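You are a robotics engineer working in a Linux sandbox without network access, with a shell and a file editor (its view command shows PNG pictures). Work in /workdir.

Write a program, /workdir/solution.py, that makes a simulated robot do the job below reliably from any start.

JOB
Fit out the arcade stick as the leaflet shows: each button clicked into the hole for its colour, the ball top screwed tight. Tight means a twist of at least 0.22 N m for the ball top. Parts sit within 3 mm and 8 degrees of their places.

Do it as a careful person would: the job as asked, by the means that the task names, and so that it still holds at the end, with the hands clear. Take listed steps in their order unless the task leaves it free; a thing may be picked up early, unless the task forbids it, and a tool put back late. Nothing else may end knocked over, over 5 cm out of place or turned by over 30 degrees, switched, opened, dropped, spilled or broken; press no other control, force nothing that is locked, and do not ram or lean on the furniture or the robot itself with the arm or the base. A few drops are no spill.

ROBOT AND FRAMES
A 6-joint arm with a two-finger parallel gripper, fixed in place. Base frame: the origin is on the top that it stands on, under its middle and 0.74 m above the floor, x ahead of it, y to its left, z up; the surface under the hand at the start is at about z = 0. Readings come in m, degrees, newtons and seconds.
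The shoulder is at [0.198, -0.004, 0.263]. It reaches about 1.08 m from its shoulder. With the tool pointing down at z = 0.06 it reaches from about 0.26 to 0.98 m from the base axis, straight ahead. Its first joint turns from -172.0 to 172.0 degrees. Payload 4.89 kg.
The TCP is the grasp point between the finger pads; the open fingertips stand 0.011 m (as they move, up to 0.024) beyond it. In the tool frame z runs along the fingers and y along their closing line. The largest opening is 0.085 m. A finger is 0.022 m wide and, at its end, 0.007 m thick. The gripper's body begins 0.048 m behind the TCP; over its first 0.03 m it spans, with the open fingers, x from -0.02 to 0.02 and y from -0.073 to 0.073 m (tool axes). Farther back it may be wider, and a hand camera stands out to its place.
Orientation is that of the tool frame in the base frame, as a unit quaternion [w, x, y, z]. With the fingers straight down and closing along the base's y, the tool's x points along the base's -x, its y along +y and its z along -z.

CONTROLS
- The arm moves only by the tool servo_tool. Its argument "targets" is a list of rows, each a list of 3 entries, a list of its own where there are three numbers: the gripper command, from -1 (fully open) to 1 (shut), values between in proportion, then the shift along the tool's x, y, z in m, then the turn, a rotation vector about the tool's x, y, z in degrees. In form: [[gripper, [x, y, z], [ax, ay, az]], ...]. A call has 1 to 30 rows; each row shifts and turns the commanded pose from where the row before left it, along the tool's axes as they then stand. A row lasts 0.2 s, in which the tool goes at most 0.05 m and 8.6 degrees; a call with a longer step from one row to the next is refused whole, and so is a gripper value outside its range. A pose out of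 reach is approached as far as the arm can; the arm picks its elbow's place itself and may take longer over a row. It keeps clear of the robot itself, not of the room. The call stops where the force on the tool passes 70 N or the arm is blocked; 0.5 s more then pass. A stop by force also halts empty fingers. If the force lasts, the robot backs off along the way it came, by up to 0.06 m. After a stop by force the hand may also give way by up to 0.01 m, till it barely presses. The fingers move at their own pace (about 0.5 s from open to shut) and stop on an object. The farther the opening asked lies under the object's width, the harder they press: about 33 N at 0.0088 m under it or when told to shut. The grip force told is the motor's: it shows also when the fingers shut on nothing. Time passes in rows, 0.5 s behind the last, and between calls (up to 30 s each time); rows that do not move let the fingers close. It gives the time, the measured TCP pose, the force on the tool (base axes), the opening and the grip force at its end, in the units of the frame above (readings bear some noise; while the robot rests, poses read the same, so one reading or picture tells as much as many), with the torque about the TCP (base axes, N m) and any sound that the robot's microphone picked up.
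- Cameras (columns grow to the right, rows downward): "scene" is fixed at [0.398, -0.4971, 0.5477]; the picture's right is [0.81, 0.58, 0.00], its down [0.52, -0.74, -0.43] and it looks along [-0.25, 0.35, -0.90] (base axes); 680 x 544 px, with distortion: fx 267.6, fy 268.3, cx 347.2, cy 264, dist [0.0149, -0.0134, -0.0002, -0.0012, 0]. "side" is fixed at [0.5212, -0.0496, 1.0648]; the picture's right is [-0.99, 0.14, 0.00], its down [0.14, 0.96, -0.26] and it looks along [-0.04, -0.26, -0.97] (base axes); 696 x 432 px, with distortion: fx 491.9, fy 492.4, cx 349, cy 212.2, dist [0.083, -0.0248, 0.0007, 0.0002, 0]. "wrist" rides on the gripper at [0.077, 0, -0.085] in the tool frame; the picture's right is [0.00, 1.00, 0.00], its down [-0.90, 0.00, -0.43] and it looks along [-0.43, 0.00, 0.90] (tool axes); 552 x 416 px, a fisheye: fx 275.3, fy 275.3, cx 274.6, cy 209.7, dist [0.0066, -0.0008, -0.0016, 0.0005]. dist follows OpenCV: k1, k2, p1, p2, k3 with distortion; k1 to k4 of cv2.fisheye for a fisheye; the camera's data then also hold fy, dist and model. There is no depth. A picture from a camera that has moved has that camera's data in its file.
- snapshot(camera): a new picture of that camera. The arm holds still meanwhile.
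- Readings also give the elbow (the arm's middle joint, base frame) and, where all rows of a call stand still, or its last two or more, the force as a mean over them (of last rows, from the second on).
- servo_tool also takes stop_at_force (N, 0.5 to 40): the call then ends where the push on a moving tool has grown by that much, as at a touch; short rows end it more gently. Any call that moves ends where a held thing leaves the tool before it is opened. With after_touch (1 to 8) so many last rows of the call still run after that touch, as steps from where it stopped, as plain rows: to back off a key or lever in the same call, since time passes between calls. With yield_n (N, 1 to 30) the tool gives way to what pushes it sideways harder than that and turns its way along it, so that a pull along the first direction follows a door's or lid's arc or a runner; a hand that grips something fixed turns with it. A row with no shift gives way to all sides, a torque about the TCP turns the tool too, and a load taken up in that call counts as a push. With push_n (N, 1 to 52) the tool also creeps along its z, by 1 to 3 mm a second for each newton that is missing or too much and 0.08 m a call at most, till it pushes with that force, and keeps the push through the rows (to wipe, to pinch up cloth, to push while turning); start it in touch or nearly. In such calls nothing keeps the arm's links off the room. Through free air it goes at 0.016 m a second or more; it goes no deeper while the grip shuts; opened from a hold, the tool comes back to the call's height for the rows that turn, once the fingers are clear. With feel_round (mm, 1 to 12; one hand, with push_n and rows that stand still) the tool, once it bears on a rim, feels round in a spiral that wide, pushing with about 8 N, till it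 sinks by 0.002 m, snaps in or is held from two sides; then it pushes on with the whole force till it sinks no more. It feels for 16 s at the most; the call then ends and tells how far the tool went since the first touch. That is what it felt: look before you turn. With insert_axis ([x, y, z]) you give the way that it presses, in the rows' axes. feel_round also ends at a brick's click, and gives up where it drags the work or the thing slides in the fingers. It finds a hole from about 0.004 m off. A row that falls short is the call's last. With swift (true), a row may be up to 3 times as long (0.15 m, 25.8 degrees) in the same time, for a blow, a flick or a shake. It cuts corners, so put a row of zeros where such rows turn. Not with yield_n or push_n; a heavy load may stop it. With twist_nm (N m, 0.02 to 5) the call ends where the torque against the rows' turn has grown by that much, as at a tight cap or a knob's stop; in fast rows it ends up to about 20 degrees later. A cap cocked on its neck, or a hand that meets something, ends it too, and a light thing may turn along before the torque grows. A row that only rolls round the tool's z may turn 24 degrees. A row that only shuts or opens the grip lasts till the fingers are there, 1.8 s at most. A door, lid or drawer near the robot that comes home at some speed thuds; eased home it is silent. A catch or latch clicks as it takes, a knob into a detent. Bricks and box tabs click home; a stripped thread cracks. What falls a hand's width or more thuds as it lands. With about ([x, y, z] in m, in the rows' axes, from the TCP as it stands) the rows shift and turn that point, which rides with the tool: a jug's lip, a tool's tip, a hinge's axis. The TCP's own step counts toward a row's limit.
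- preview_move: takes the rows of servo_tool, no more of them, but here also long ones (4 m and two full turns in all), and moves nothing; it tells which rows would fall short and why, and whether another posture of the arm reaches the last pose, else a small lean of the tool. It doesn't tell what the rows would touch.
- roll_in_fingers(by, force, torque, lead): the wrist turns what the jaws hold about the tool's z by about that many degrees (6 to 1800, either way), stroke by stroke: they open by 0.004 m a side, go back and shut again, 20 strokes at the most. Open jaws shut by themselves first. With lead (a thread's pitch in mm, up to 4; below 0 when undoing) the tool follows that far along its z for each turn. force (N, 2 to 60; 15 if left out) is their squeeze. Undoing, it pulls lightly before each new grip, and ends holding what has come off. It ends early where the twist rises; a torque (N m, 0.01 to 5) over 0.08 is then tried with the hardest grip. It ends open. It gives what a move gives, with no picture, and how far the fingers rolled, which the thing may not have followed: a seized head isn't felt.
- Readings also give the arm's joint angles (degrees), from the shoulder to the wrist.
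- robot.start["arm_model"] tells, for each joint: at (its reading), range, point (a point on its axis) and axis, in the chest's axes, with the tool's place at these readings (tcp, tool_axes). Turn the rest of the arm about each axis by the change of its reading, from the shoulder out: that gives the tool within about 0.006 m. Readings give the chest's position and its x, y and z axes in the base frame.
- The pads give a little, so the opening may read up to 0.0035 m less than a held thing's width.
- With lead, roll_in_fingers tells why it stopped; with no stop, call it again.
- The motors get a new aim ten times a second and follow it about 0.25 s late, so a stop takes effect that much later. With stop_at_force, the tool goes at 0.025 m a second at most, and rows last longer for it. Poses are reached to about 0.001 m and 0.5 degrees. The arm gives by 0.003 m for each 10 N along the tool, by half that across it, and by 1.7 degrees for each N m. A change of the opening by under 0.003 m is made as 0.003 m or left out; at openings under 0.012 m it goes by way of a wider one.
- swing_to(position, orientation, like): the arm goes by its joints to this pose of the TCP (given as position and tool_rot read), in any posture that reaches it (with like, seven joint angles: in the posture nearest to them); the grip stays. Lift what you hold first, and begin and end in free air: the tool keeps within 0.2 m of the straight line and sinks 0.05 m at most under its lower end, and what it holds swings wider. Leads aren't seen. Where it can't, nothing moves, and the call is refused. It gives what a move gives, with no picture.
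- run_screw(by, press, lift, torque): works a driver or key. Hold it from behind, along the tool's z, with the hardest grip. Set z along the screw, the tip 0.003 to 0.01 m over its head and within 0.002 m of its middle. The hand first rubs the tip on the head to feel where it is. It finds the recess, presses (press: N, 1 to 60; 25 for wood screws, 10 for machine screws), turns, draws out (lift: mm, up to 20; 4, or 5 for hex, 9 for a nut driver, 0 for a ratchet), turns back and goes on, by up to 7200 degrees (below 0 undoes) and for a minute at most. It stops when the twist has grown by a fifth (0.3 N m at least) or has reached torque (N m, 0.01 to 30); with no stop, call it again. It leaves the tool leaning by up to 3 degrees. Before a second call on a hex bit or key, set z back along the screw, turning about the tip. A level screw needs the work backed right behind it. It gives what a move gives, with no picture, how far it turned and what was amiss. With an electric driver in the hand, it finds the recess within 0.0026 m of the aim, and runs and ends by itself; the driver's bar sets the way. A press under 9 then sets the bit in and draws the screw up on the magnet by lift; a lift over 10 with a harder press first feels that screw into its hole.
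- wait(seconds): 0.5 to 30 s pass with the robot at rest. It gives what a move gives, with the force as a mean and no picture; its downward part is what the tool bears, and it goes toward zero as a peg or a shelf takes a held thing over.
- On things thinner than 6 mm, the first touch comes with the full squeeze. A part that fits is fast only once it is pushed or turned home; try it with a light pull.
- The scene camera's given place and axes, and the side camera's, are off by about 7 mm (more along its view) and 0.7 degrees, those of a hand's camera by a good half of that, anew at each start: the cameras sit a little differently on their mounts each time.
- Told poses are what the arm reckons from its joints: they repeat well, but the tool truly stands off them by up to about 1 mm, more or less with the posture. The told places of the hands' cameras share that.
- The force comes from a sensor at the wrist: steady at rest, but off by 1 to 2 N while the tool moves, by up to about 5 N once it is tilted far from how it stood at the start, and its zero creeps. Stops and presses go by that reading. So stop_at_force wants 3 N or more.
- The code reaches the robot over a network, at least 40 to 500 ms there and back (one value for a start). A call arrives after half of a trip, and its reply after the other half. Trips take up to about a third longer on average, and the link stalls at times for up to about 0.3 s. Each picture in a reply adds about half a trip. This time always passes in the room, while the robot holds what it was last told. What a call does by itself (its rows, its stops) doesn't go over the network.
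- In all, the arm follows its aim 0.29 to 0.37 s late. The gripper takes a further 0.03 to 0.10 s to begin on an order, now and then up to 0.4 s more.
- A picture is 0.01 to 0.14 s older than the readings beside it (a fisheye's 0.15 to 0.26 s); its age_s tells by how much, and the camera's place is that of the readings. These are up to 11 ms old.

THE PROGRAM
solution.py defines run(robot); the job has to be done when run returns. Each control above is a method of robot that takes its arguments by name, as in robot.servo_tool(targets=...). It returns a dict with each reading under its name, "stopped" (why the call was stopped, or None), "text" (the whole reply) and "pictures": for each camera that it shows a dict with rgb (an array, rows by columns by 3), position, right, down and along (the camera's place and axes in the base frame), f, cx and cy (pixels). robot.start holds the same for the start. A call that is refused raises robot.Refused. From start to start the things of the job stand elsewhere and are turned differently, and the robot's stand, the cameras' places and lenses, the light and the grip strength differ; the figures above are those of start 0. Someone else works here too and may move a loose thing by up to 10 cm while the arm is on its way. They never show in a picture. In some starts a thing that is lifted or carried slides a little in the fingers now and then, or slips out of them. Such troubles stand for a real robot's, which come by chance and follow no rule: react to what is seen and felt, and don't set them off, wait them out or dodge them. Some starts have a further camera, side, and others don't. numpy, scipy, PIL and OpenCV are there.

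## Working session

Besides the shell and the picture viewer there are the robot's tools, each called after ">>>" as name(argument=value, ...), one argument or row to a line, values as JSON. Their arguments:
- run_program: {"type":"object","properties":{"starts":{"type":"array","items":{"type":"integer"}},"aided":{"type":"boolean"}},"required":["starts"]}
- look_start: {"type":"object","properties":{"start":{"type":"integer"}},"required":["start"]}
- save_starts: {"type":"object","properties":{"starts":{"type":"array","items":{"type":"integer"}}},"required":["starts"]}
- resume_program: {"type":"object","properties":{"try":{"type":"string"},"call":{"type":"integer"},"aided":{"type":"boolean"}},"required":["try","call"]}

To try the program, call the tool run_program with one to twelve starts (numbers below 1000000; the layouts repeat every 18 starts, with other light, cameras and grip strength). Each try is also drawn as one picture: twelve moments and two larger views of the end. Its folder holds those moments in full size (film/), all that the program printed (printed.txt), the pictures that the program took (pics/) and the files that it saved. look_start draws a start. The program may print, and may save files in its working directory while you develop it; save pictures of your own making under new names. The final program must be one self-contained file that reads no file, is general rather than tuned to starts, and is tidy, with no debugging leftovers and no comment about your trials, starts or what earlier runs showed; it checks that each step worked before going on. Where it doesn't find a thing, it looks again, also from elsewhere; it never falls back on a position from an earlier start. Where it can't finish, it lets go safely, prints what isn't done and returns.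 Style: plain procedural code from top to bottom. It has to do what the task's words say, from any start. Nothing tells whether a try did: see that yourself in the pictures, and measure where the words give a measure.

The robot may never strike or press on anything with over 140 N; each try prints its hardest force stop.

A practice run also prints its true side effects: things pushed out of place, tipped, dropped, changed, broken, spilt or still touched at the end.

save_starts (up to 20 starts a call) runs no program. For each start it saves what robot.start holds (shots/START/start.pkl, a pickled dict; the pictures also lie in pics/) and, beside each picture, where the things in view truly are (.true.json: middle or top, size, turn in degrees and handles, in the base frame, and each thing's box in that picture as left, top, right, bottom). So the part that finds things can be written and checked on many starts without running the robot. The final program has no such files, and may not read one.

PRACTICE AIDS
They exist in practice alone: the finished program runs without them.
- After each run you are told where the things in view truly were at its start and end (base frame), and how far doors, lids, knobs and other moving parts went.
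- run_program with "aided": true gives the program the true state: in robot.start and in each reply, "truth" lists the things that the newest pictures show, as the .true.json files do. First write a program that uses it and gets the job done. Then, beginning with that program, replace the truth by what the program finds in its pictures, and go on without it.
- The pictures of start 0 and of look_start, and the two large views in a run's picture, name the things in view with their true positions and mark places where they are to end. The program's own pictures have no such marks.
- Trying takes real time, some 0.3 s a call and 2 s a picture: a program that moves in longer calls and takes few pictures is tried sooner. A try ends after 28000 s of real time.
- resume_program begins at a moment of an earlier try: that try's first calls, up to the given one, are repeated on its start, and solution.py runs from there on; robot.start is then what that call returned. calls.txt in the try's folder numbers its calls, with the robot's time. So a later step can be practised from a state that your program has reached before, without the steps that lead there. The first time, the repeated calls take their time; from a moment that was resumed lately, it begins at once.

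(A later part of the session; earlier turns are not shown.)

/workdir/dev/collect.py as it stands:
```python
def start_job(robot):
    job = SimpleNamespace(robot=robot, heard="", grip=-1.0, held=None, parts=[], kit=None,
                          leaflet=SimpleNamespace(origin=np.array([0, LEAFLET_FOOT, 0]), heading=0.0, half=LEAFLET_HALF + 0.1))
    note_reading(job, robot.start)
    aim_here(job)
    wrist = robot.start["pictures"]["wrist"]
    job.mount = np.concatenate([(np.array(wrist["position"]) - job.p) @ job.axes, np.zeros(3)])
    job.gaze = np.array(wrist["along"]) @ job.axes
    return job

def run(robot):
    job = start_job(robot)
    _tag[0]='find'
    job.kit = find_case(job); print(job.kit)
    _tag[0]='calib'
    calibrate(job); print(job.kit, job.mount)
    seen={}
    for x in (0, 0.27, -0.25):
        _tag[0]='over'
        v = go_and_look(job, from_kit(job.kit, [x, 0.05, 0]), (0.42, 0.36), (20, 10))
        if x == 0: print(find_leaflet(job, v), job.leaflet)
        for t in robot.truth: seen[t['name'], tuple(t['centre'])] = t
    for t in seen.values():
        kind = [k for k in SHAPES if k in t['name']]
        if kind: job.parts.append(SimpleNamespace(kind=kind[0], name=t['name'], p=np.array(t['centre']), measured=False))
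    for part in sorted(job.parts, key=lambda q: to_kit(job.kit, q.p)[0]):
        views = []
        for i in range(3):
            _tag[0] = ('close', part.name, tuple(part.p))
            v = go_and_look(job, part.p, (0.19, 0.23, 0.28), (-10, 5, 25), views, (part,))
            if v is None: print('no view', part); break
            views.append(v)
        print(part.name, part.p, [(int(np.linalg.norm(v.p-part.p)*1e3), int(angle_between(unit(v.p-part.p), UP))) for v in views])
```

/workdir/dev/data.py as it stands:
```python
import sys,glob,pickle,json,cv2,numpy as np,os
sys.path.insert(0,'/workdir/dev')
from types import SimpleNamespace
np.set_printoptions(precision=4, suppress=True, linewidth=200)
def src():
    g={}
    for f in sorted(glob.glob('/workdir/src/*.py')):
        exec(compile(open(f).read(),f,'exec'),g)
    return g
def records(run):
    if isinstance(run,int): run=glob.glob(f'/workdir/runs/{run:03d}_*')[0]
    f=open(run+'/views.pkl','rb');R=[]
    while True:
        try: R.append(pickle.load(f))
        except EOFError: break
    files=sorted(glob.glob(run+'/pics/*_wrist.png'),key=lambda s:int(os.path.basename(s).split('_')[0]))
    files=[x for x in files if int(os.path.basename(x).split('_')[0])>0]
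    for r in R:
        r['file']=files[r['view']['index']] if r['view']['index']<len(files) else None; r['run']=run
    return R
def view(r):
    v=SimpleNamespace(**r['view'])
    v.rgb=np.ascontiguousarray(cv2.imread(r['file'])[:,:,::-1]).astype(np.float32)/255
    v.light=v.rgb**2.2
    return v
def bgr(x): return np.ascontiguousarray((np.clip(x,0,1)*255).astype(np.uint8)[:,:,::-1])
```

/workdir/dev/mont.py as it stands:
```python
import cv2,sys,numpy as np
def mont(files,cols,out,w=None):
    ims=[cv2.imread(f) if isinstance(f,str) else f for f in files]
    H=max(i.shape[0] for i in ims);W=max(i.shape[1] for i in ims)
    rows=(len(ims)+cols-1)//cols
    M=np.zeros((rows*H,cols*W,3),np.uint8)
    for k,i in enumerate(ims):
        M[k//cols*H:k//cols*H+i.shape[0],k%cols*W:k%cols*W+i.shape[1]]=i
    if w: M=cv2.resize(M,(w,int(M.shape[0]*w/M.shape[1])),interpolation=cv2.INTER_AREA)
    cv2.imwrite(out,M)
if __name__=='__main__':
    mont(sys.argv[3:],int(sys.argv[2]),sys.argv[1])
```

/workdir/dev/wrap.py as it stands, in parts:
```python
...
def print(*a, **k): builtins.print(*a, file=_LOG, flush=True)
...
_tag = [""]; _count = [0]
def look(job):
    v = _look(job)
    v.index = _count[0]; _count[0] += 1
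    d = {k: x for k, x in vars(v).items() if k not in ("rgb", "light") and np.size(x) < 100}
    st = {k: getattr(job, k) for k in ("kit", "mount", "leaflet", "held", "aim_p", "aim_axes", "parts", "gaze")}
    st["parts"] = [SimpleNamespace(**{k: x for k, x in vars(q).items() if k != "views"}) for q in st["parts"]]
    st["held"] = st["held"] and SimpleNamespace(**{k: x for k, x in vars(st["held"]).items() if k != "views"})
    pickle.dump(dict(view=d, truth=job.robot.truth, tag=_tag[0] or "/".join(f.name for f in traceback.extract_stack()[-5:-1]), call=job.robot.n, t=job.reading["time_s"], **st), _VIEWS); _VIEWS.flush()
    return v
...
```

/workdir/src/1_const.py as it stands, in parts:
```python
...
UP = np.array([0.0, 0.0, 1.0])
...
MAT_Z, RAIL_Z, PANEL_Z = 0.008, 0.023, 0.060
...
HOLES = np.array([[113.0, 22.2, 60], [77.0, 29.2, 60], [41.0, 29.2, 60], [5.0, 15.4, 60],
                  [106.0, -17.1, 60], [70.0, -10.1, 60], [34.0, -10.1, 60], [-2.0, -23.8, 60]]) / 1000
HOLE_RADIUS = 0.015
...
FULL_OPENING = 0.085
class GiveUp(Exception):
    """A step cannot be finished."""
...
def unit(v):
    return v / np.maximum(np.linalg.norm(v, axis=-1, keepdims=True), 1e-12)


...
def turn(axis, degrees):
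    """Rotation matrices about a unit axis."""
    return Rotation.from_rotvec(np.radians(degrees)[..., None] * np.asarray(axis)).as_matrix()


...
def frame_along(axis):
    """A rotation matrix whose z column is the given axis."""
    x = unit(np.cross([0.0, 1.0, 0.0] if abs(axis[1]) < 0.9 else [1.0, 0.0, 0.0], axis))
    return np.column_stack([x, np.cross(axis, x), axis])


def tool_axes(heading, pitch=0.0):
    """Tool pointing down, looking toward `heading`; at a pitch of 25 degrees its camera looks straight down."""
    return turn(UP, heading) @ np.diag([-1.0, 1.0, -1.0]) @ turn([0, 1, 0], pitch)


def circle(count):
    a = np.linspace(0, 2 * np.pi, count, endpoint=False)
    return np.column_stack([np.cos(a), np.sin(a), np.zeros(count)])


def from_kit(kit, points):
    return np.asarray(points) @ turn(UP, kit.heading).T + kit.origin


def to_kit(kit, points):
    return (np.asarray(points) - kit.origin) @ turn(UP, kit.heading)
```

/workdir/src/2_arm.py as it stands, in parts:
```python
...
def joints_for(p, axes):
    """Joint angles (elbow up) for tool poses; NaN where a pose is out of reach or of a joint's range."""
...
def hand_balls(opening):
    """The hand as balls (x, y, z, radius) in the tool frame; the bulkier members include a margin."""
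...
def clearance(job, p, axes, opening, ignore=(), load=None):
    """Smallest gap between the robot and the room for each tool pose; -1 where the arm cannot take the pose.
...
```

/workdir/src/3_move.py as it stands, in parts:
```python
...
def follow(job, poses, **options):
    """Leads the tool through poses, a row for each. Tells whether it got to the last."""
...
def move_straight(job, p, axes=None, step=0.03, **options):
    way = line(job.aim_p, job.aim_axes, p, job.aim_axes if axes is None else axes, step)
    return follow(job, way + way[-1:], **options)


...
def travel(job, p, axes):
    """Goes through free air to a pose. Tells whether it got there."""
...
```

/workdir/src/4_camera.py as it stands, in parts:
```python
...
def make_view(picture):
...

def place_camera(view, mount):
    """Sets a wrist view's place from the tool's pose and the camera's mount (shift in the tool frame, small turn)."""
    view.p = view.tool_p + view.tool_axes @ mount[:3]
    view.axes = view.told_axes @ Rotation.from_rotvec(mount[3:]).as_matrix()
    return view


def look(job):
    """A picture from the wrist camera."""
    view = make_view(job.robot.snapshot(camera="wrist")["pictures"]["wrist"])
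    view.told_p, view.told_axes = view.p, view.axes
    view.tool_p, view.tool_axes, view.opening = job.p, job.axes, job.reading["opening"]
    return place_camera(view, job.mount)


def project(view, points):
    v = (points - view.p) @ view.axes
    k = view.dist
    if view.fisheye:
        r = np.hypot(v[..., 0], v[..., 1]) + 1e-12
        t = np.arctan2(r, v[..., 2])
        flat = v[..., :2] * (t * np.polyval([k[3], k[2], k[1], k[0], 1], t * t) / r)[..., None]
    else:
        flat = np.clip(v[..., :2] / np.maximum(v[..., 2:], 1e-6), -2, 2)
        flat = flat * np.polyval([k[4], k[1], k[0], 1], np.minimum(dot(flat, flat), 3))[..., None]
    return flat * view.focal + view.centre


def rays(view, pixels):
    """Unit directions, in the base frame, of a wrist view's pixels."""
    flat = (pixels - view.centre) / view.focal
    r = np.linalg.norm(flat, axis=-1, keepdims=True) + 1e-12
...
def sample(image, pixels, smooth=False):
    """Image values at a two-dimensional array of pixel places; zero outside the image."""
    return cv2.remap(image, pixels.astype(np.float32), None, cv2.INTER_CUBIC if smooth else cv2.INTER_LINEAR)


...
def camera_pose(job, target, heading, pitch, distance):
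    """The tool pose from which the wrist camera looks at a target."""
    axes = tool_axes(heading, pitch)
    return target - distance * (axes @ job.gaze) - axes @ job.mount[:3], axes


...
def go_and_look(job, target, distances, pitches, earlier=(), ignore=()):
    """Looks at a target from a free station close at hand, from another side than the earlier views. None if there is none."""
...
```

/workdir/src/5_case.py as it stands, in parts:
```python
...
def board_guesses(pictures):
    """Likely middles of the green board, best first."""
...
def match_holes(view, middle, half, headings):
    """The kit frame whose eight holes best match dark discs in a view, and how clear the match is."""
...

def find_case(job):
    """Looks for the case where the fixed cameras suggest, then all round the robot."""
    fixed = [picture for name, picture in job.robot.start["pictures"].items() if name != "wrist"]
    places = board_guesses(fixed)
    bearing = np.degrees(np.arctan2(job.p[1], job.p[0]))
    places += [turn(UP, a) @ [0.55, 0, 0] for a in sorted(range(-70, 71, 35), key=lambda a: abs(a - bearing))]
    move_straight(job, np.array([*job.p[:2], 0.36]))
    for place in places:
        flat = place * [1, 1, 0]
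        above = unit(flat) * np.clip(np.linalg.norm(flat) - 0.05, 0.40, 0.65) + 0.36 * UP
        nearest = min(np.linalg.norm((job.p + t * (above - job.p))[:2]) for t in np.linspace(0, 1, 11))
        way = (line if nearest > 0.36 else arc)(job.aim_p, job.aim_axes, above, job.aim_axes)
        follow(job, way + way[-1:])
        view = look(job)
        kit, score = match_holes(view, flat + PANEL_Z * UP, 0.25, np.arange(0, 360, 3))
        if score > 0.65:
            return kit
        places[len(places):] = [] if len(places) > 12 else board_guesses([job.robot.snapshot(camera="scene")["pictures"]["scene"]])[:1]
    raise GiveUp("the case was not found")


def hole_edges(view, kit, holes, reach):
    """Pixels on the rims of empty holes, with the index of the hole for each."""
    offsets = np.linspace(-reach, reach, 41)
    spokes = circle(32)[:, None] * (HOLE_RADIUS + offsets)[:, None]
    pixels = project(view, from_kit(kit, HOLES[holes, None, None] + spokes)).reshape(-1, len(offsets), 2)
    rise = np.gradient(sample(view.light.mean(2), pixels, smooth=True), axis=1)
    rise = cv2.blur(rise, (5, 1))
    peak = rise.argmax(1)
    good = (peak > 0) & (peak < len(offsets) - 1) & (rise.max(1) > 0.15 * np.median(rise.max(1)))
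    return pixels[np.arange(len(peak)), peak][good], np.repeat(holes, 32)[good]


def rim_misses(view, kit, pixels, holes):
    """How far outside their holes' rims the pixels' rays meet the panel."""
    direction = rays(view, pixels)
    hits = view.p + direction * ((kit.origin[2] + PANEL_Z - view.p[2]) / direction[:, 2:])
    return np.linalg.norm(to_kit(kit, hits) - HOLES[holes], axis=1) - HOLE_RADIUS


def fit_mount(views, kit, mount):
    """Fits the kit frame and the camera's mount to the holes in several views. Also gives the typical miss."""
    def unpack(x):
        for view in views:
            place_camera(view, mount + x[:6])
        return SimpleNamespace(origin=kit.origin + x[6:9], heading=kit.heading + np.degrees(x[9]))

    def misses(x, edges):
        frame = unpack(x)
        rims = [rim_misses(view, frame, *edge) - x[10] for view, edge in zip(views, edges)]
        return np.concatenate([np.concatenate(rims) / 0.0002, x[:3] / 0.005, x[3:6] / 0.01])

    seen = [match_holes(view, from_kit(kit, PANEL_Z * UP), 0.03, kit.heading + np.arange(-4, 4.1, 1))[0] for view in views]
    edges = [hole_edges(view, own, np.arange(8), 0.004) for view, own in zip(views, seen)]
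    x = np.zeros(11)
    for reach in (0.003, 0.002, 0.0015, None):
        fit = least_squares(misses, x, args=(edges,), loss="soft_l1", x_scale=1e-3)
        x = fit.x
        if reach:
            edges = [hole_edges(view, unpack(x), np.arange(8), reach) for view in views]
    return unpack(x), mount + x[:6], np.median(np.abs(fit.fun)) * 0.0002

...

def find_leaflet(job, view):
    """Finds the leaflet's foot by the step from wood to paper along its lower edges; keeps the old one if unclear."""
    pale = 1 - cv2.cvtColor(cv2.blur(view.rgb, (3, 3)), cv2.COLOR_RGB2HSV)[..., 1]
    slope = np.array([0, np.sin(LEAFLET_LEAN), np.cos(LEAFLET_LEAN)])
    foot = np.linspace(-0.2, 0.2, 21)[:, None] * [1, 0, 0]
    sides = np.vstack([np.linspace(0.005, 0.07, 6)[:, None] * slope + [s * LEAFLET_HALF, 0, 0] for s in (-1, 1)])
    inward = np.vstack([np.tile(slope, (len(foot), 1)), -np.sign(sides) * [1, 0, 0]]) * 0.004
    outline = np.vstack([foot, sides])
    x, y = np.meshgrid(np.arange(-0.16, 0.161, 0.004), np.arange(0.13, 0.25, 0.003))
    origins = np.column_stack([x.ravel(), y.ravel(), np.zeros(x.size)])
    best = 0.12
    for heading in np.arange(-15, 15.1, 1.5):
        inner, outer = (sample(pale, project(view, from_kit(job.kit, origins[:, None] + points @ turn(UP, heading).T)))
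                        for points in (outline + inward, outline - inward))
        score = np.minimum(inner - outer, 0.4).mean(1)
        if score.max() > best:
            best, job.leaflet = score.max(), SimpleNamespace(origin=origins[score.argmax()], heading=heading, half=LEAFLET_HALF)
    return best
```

View /workdir/dev/a.png

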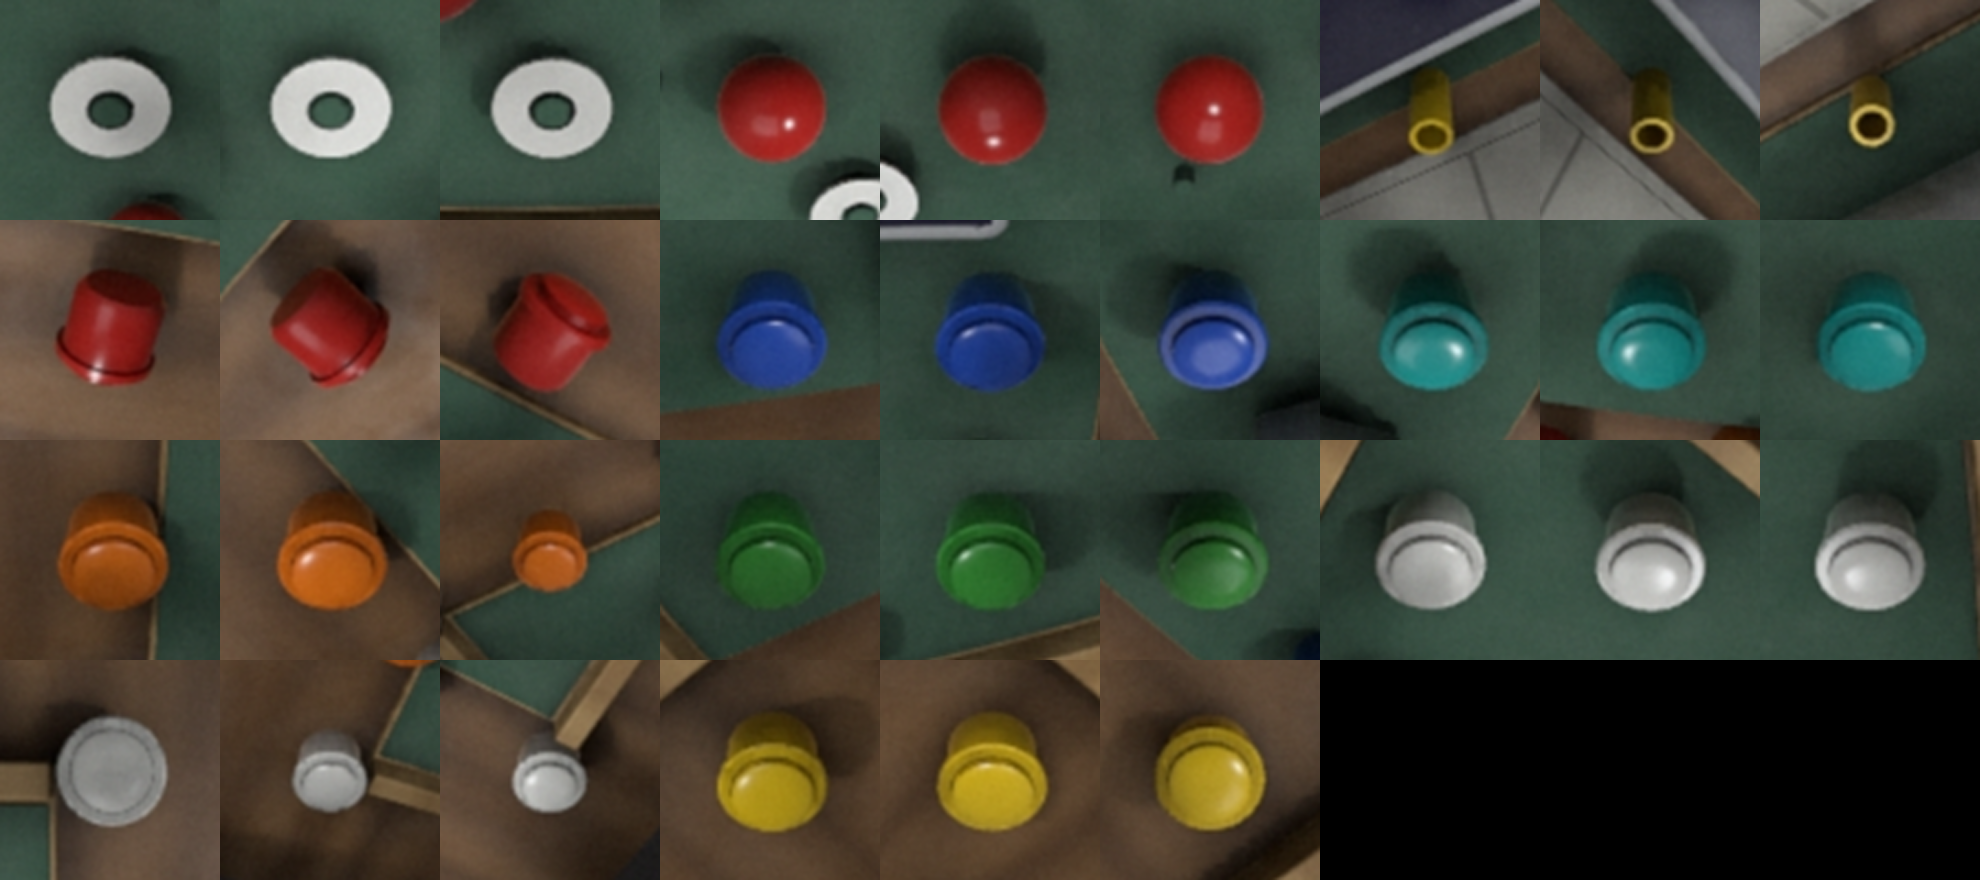

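View /workdir/dev/m1.png

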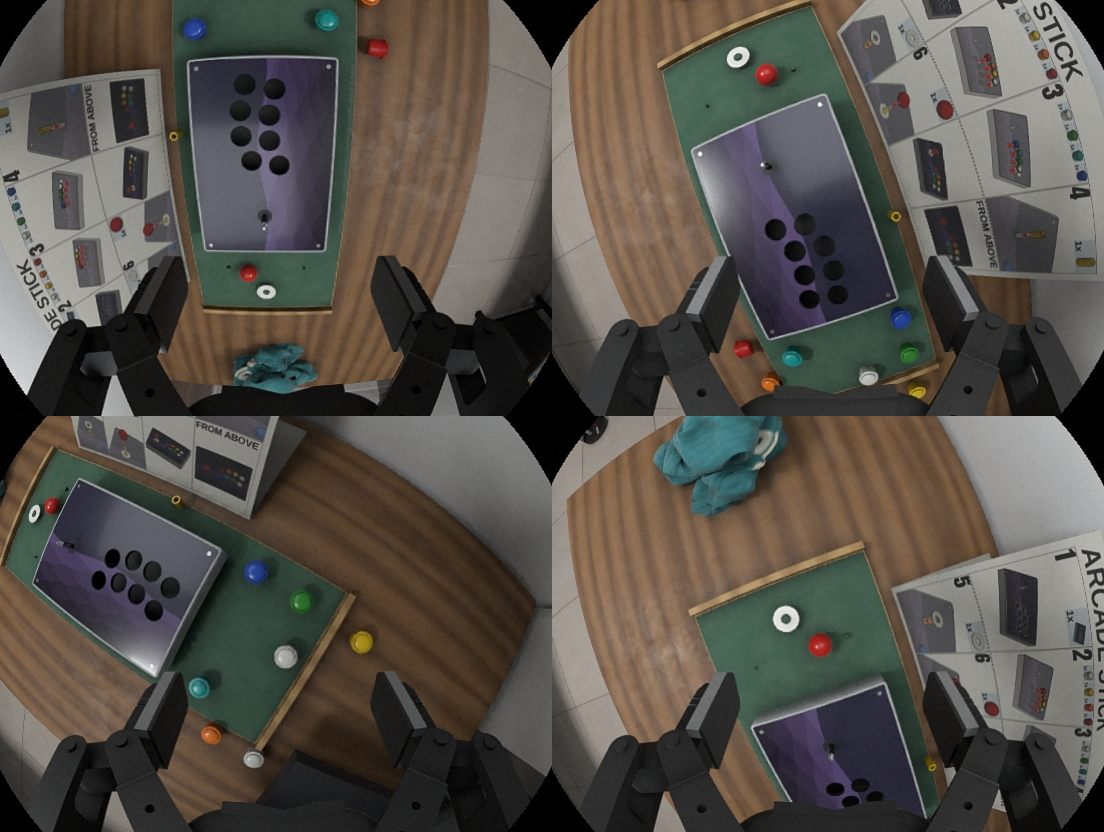

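```bash
cd /workdir && python3 - <<'E'
import re
s=open('src/4_camera.py').read()
old=s[s.index('def place_camera'):s.index('def project')]
new='''def place_camera(view, mount):
    """Corrects a wrist view's told data by the camera's mount: shift in the tool frame, turn, zoom, shift in the base frame."""
    view.p = view.told_p + view.tool_axes @ mount[:3] + mount[7:]
    view.axes = view.told_axes @ Rotation.from_rotvec(mount[3:6]).as_matrix()
    view.focal = view.told_focal * (1 + mount[6])
    return view


def unhidden(view):
    """An image that is 1 where the wrist camera sees the room, and 0 on the hand and outside the lens's circle."""
    free = (cv2.dilate(view.rgb.max(2), np.ones((3, 3))) > 0.02).astype(np.uint8)
    free = cv2.erode(cv2.morphologyEx(free, cv2.MORPH_CLOSE, np.ones((25, 25))), np.ones((7, 7)))
    balls = hand_balls(view.opening)
    balls = balls[balls[:, 0] < 0.02]
    middles = view.tool_p + balls[:, :3] @ view.tool_axes.T
    for middle, radius in zip(middles, balls[:, 3] + 0.001):
        outline = middle + radius * circle(12) @ frame_along(unit(middle - view.p)).T
        cv2.fillConvexPoly(free, project(view, outline).astype(np.int32), 0)
    return cv2.morphologyEx(free, cv2.MORPH_OPEN, np.ones((9, 9))).astype(np.float32)


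def look(job):
    """A picture from the wrist camera."""
    view = make_view(job.robot.snapshot(camera="wrist")["pictures"]["wrist"])
    view.told_p, view.told_axes, view.told_focal = view.p, view.axes, view.focal
    view.tool_p, view.tool_axes, view.opening = job.p, job.axes, job.reading["opening"]
    view.free = unhidden(place_camera(view, job.mount))
    return view


'''
s=s.replace(old,new).replace("axes @ job.mount[:3]","axes @ job.eye")
open('src/4_camera.py','w').write(s)
s=open('src/5_case.py').read()
old=s[s.index('def hole_edges'):s.index('def find_leaflet')]
new='''def hole_edges(view, kit, holes, reach):
    """Pixels on the rims of empty holes, with the index of the hole for each."""
    offsets = np.linspace(-reach, reach, 41)
    spokes = circle(32)[:, None] * (HOLE_RADIUS + offsets)[:, None]
    pixels = project(view, from_kit(kit, HOLES[holes, None, None] + spokes)).reshape(-1, len(offsets), 2)
    rise = cv2.blur(np.gradient(sample(view.light.mean(2), pixels, smooth=True), axis=1), (5, 1))
    peak = rise.argmax(1)
    good = (peak > 0) & (peak < len(offsets) - 1) & (rise.max(1) > 0.15 * np.median(rise.max(1)))
    good &= sample(view.free, pixels).min(1) > 0.5
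    return pixels[np.arange(len(peak)), peak][good], np.repeat(holes, 32)[good]


def rim_misses(view, kit, pixels, holes):
    """How far outside their holes' rims the pixels' rays meet the panel."""
    direction = rays(view, pixels)
    hits = view.p + direction * ((kit.origin[2] + PANEL_Z - view.p[2]) / direction[:, 2:])
    return np.linalg.norm(to_kit(kit, hits) - HOLES[holes], axis=1) - HOLE_RADIUS


def fit_mount(views, kit):
    """Fits the kit frame and the camera's mount to the holes in several views. Also gives the typical miss in pixels."""
    offset = np.linalg.lstsq(np.vstack([np.hstack([np.eye(3), -view.tool_axes]) for view in views]),
                             np.concatenate([view.tool_p - view.told_p for view in views]), rcond=None)[0][:3]

    def unpack(x):
        for view in views:
            place_camera(view, np.append(x[:7], offset))
        return SimpleNamespace(origin=kit.origin + x[7:10], heading=kit.heading + np.degrees(x[10]))

    def misses(x, edges):
        frame = unpack(x)
        rims = [(rim_misses(view, frame, *edge) - x[11]) * view.focal[0] / np.linalg.norm(view.p - from_kit(frame, HOLES[6]))
                for view, edge in zip(views, edges)]
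        return np.concatenate([np.concatenate(rims) / 0.3, x[:3] / 0.004, x[3:7] / 0.007])

    x = np.zeros(12)
    unpack(x)
    seen = [match_holes(view, from_kit(kit, PANEL_Z * UP), 0.03, kit.heading + np.arange(-4, 4.1, 1))[0] for view in views]
    edges = [hole_edges(view, own, np.arange(8), 0.004) for view, own in zip(views, seen)]
    for reach in (0.003, 0.002, 0.0015, None):
        fit = least_squares(misses, x, args=(edges,), loss="soft_l1", x_scale=1e-3)
        x = fit.x
        if reach:
            edges = [hole_edges(view, unpack(x), np.arange(8), reach) for view in views]
    return unpack(x), np.append(x[:7], offset), np.median(np.abs(fit.fun)) * 0.3


def calibrate(job, overviews):
    """Views the holes from several sides to learn where the case stands and how the camera sits on the hand."""
    views = list(overviews)
    for distance in (0.21, 0.24, 0.19):
        stations = []
        for i in range(8):
            target = from_kit(job.kit, HOLES.mean(0) + [0.04 * (i % 3 - 1), 0, 0])
            poses = [camera_pose(job, target, job.kit.heading + 45 * i, pitch, distance) for pitch in np.roll([-15, 25], i)]
            stations += [pose for pose in poses if clearance(job, *pose, FULL_OPENING)[0] > 0.015][:1]
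        stations.sort(key=lambda station: joints_for(*station)[5], reverse=bool(joints_for(job.p, job.axes)[5] > 0))
        for station in stations:
            if travel(job, *station):
                views.append(look(job))
        if len(views) >= len(overviews) + 4:
            kit, mount, miss = fit_mount(views, job.kit)
            if miss < 0.5:
                job.kit, job.mount = kit, mount
                return
    raise GiveUp("the case could not be measured")


'''
s=s.replace(old,new)
old=s[s.index('def find_case'):s.index('def hole_edges')]
new='''def find_case(job):
    """Looks for the case where the fixed cameras suggest, then all round the robot."""
    fixed = [picture for name, picture in job.robot.start["pictures"].items() if name != "wrist"]
    bearing = np.degrees(np.arctan2(job.p[1], job.p[0]))
    sweep = [turn(UP, a) @ [0.55, 0, 0] for a in sorted(range(-105, 106, 35), key=lambda a: abs(a - bearing))]
    move_straight(job, np.array([*job.p[:2], 0.36]))
    for place in board_guesses(fixed) + sweep:
        flat = place * [1, 1, 0]
        above = unit(flat) * np.clip(np.linalg.norm(flat) - 0.05, 0.40, 0.65) + 0.36 * UP
        nearest = min(np.linalg.norm((job.p + t * (above - job.p))[:2]) for t in np.linspace(0, 1, 11))
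        way = (line if nearest > 0.36 else arc)(job.aim_p, job.aim_axes, above, job.aim_axes)
        follow(job, way + way[-1:])
        kit, score = match_holes(look(job), flat + PANEL_Z * UP, 0.25, np.arange(0, 360, 3))
        if score > 0.65:
            return kit
    raise GiveUp("the case was not found")


'''
s=s.replace(old,new)
open('src/5_case.py','w').write(s)
s=open('dev/collect.py').read()
s=s.replace('''    job.mount = np.concatenate([(np.array(wrist["position"]) - job.p) @ job.axes, np.zeros(3)])
''','''    job.mount, job.eye = np.zeros(10), (np.array(wrist["position"]) - job.p) @ job.axes
''')
old=s[s.index("    _tag[0]='calib'"):s.index("    for t in seen.values")]
new='''    seen={};over=[]
    for x in (0.27, 0, -0.25):
        _tag[0]='over'
        v = go_and_look(job, from_kit(job.kit, [x, 0.03, 0]), (0.42, 0.36), (20, 10))
        over.append(v)
        if x == 0: print(find_leaflet(job, v), job.leaflet)
        for t in robot.truth: seen[t['name'], tuple(t['centre'])] = t
    _tag[0]='calib'
    calibrate(job, over); print(job.kit, job.mount)
    print(find_leaflet(job, over[1]), job.leaflet)
'''
s=s.replace(old,new).replace("for i in range(3):","for i in range(2):")
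open('dev/collect.py','w').write(s)
s=open('dev/wrap.py').read()
s=s.replace('"gaze")}','"gaze", "eye")}')
open('dev/wrap.py','w').write(s)
s=open('dev/data.py').read()
s=s.replace("    v.light=v.rgb**2.2\n","    v.light=v.rgb**2.2\n    v.free=G['unhidden'](v)\n").replace("def records","G=src()\ndef records")
open('dev/data.py','w').write(s)
E
cat > dev/t_cal.py <<'E'
from data import *
from mont import mont
globals().update(G)
R=records(9)
V=[view(r) for r in R]
for v in V: v.told_focal=v.focal
print(np.array([(v.told_p-v.tool_p-v.tool_axes@[0.077,0,-0.085])*1e3 for v in V]).T.round(1))
kit=R[1]['kit']
import time;t=time.time()
print(fit_mount(V[:11],kit),time.time()-t)
mont([bgr(v.rgb*(0.6+0.4*v.free[...,None])+(1-v.free[...,None])*[0.2,0,0.2]) for v in (V[0],V[3],V[20],V[38])],2,'/workdir/dev/a.png')
E
cd dev && python3 t_cal.py
```

```text
[[-0.4 -0.3 -0.4 -0.5 -0.7 -0.9 -0.4 -0.8 -0.4 -0.7 -0.8 -1.  -0.6 -0.3 -0.6 -0.3 -0.6 -0.9 -0.7 -0.5 -0.7 -0.3 -0.6 -1.  -1.  -0.2 -0.5 -0.5 -0.6 -0.8 -0.7 -0.8 -0.8 -0.8 -0.5 -0.6 -0.8 -1.  -1.
  -0.8 -0.6 -0.6 -0.9 -0.7]
 [ 0.4  0.4  0.6  0.1  0.6  0.1  0.2  0.2  0.6  0.4  0.3  0.5  0.3  0.4 -0.   0.4  0.1  0.5  0.1  0.7  0.5  0.5  0.2  0.2  0.2  0.3  0.4  0.5  0.4  0.7  0.5  0.2  0.3  0.5  0.2  0.1  0.4  1.   0.5
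   0.1  0.8  0.6  0.3  0.6]
 [-0.5 -0.4 -0.4 -0.1 -0.2 -0.3 -0.3 -0.6 -0.4 -0.3 -0.3 -0.3 -0.4 -0.3 -0.3 -0.1 -0.6 -0.3 -0.1 -0.2 -0.3 -0.3 -0.2 -0.4 -0.5 -0.1 -0.6 -0.5 -0.4 -0.6 -0.2 -0.3 -0.5 -0.5 -0.5 -0.3 -0.4 -0.2 -0.3
  -0.4 -0.6 -0.1 -0.2 -0.3]]
(namespace(origin=array([ 0.53  , -0.3051, -0.0004]), heading=np.float64(180.08910972421026)), array([-0.0033, -0.0017,  0.0062, -0.0012, -0.0015,  0.0007, -0.0109,  0.0006, -0.0004, -0.    ]), np.float64(0.23624282651691886)) 0.6204142570495605
```

View /workdir/dev/a.png

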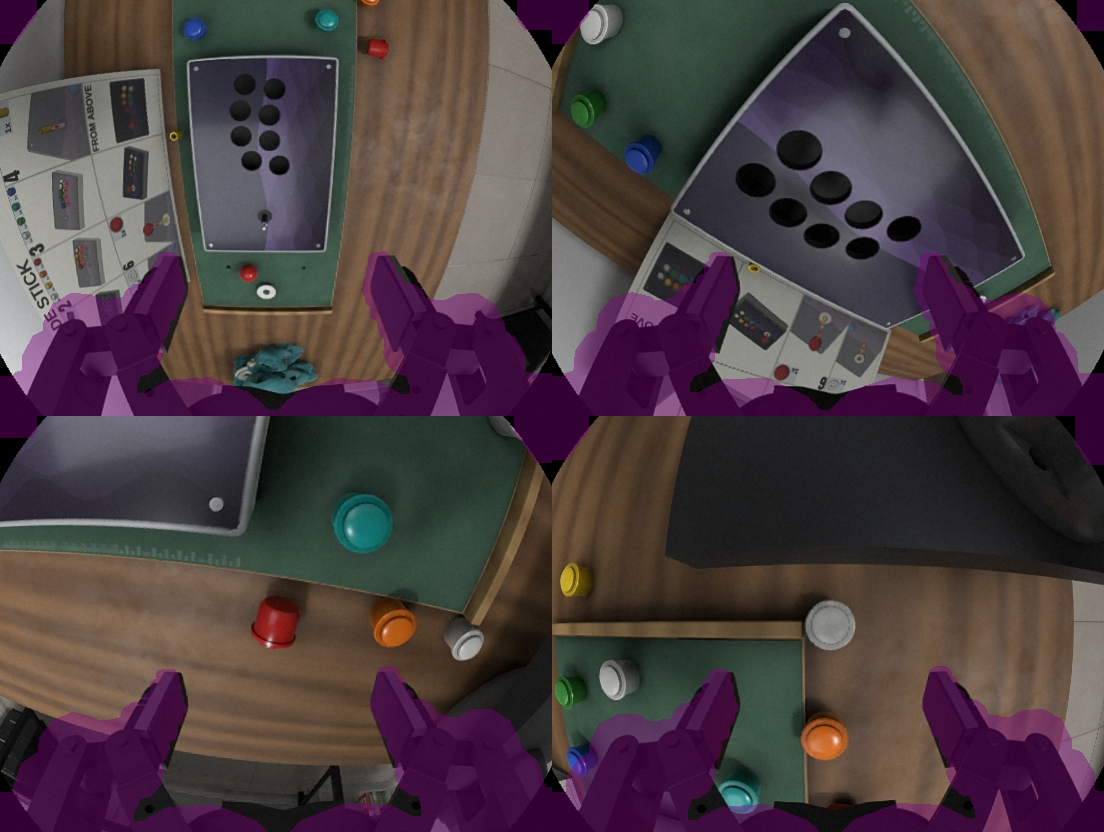

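```bash
cd /workdir && python3 - <<'E'
s=open('src/4_camera.py').read()
old=s[s.index("    free = (cv2.dilate(view.rgb"):s.index("    balls = hand_balls(view.opening)")]
new='''    free = np.zeros(view.rgb.shape[:2], np.uint8)
    cv2.circle(free, view.centre.astype(int), int(1.02 * view.focal[0]), 1, -1)
'''
s=s.replace(old,new).replace("balls[:, 3] + 0.001","balls[:, 3] + 0.002").replace("np.ones((9, 9))","np.ones((25, 25))")
open('src/4_camera.py','w').write(s)
E
cat > dev/build.sh <<'E'
#!/bin/sh
cd /workdir
if [ "$1" = final ]; then cat src/*.py > solution.py; else cat src/*.py $@ dev/wrap.py > solution.py; fi
python3 -m py_compile solution.py && wc -l solution.py
E
chmod +x dev/build.sh; dev/build.sh dev/collect.py; cd dev; python3 t_cal.py | tail -1
```

```text
708 solution.py
(namespace(origin=array([ 0.53  , -0.3051, -0.0004]), heading=np.float64(180.09108356046605)), array([-0.0033, -0.0017,  0.0061, -0.0012, -0.0014,  0.0008, -0.0108,  0.0006, -0.0004, -0.    ]), np.float64(0.2308577525061647)) 0.6377065181732178
```

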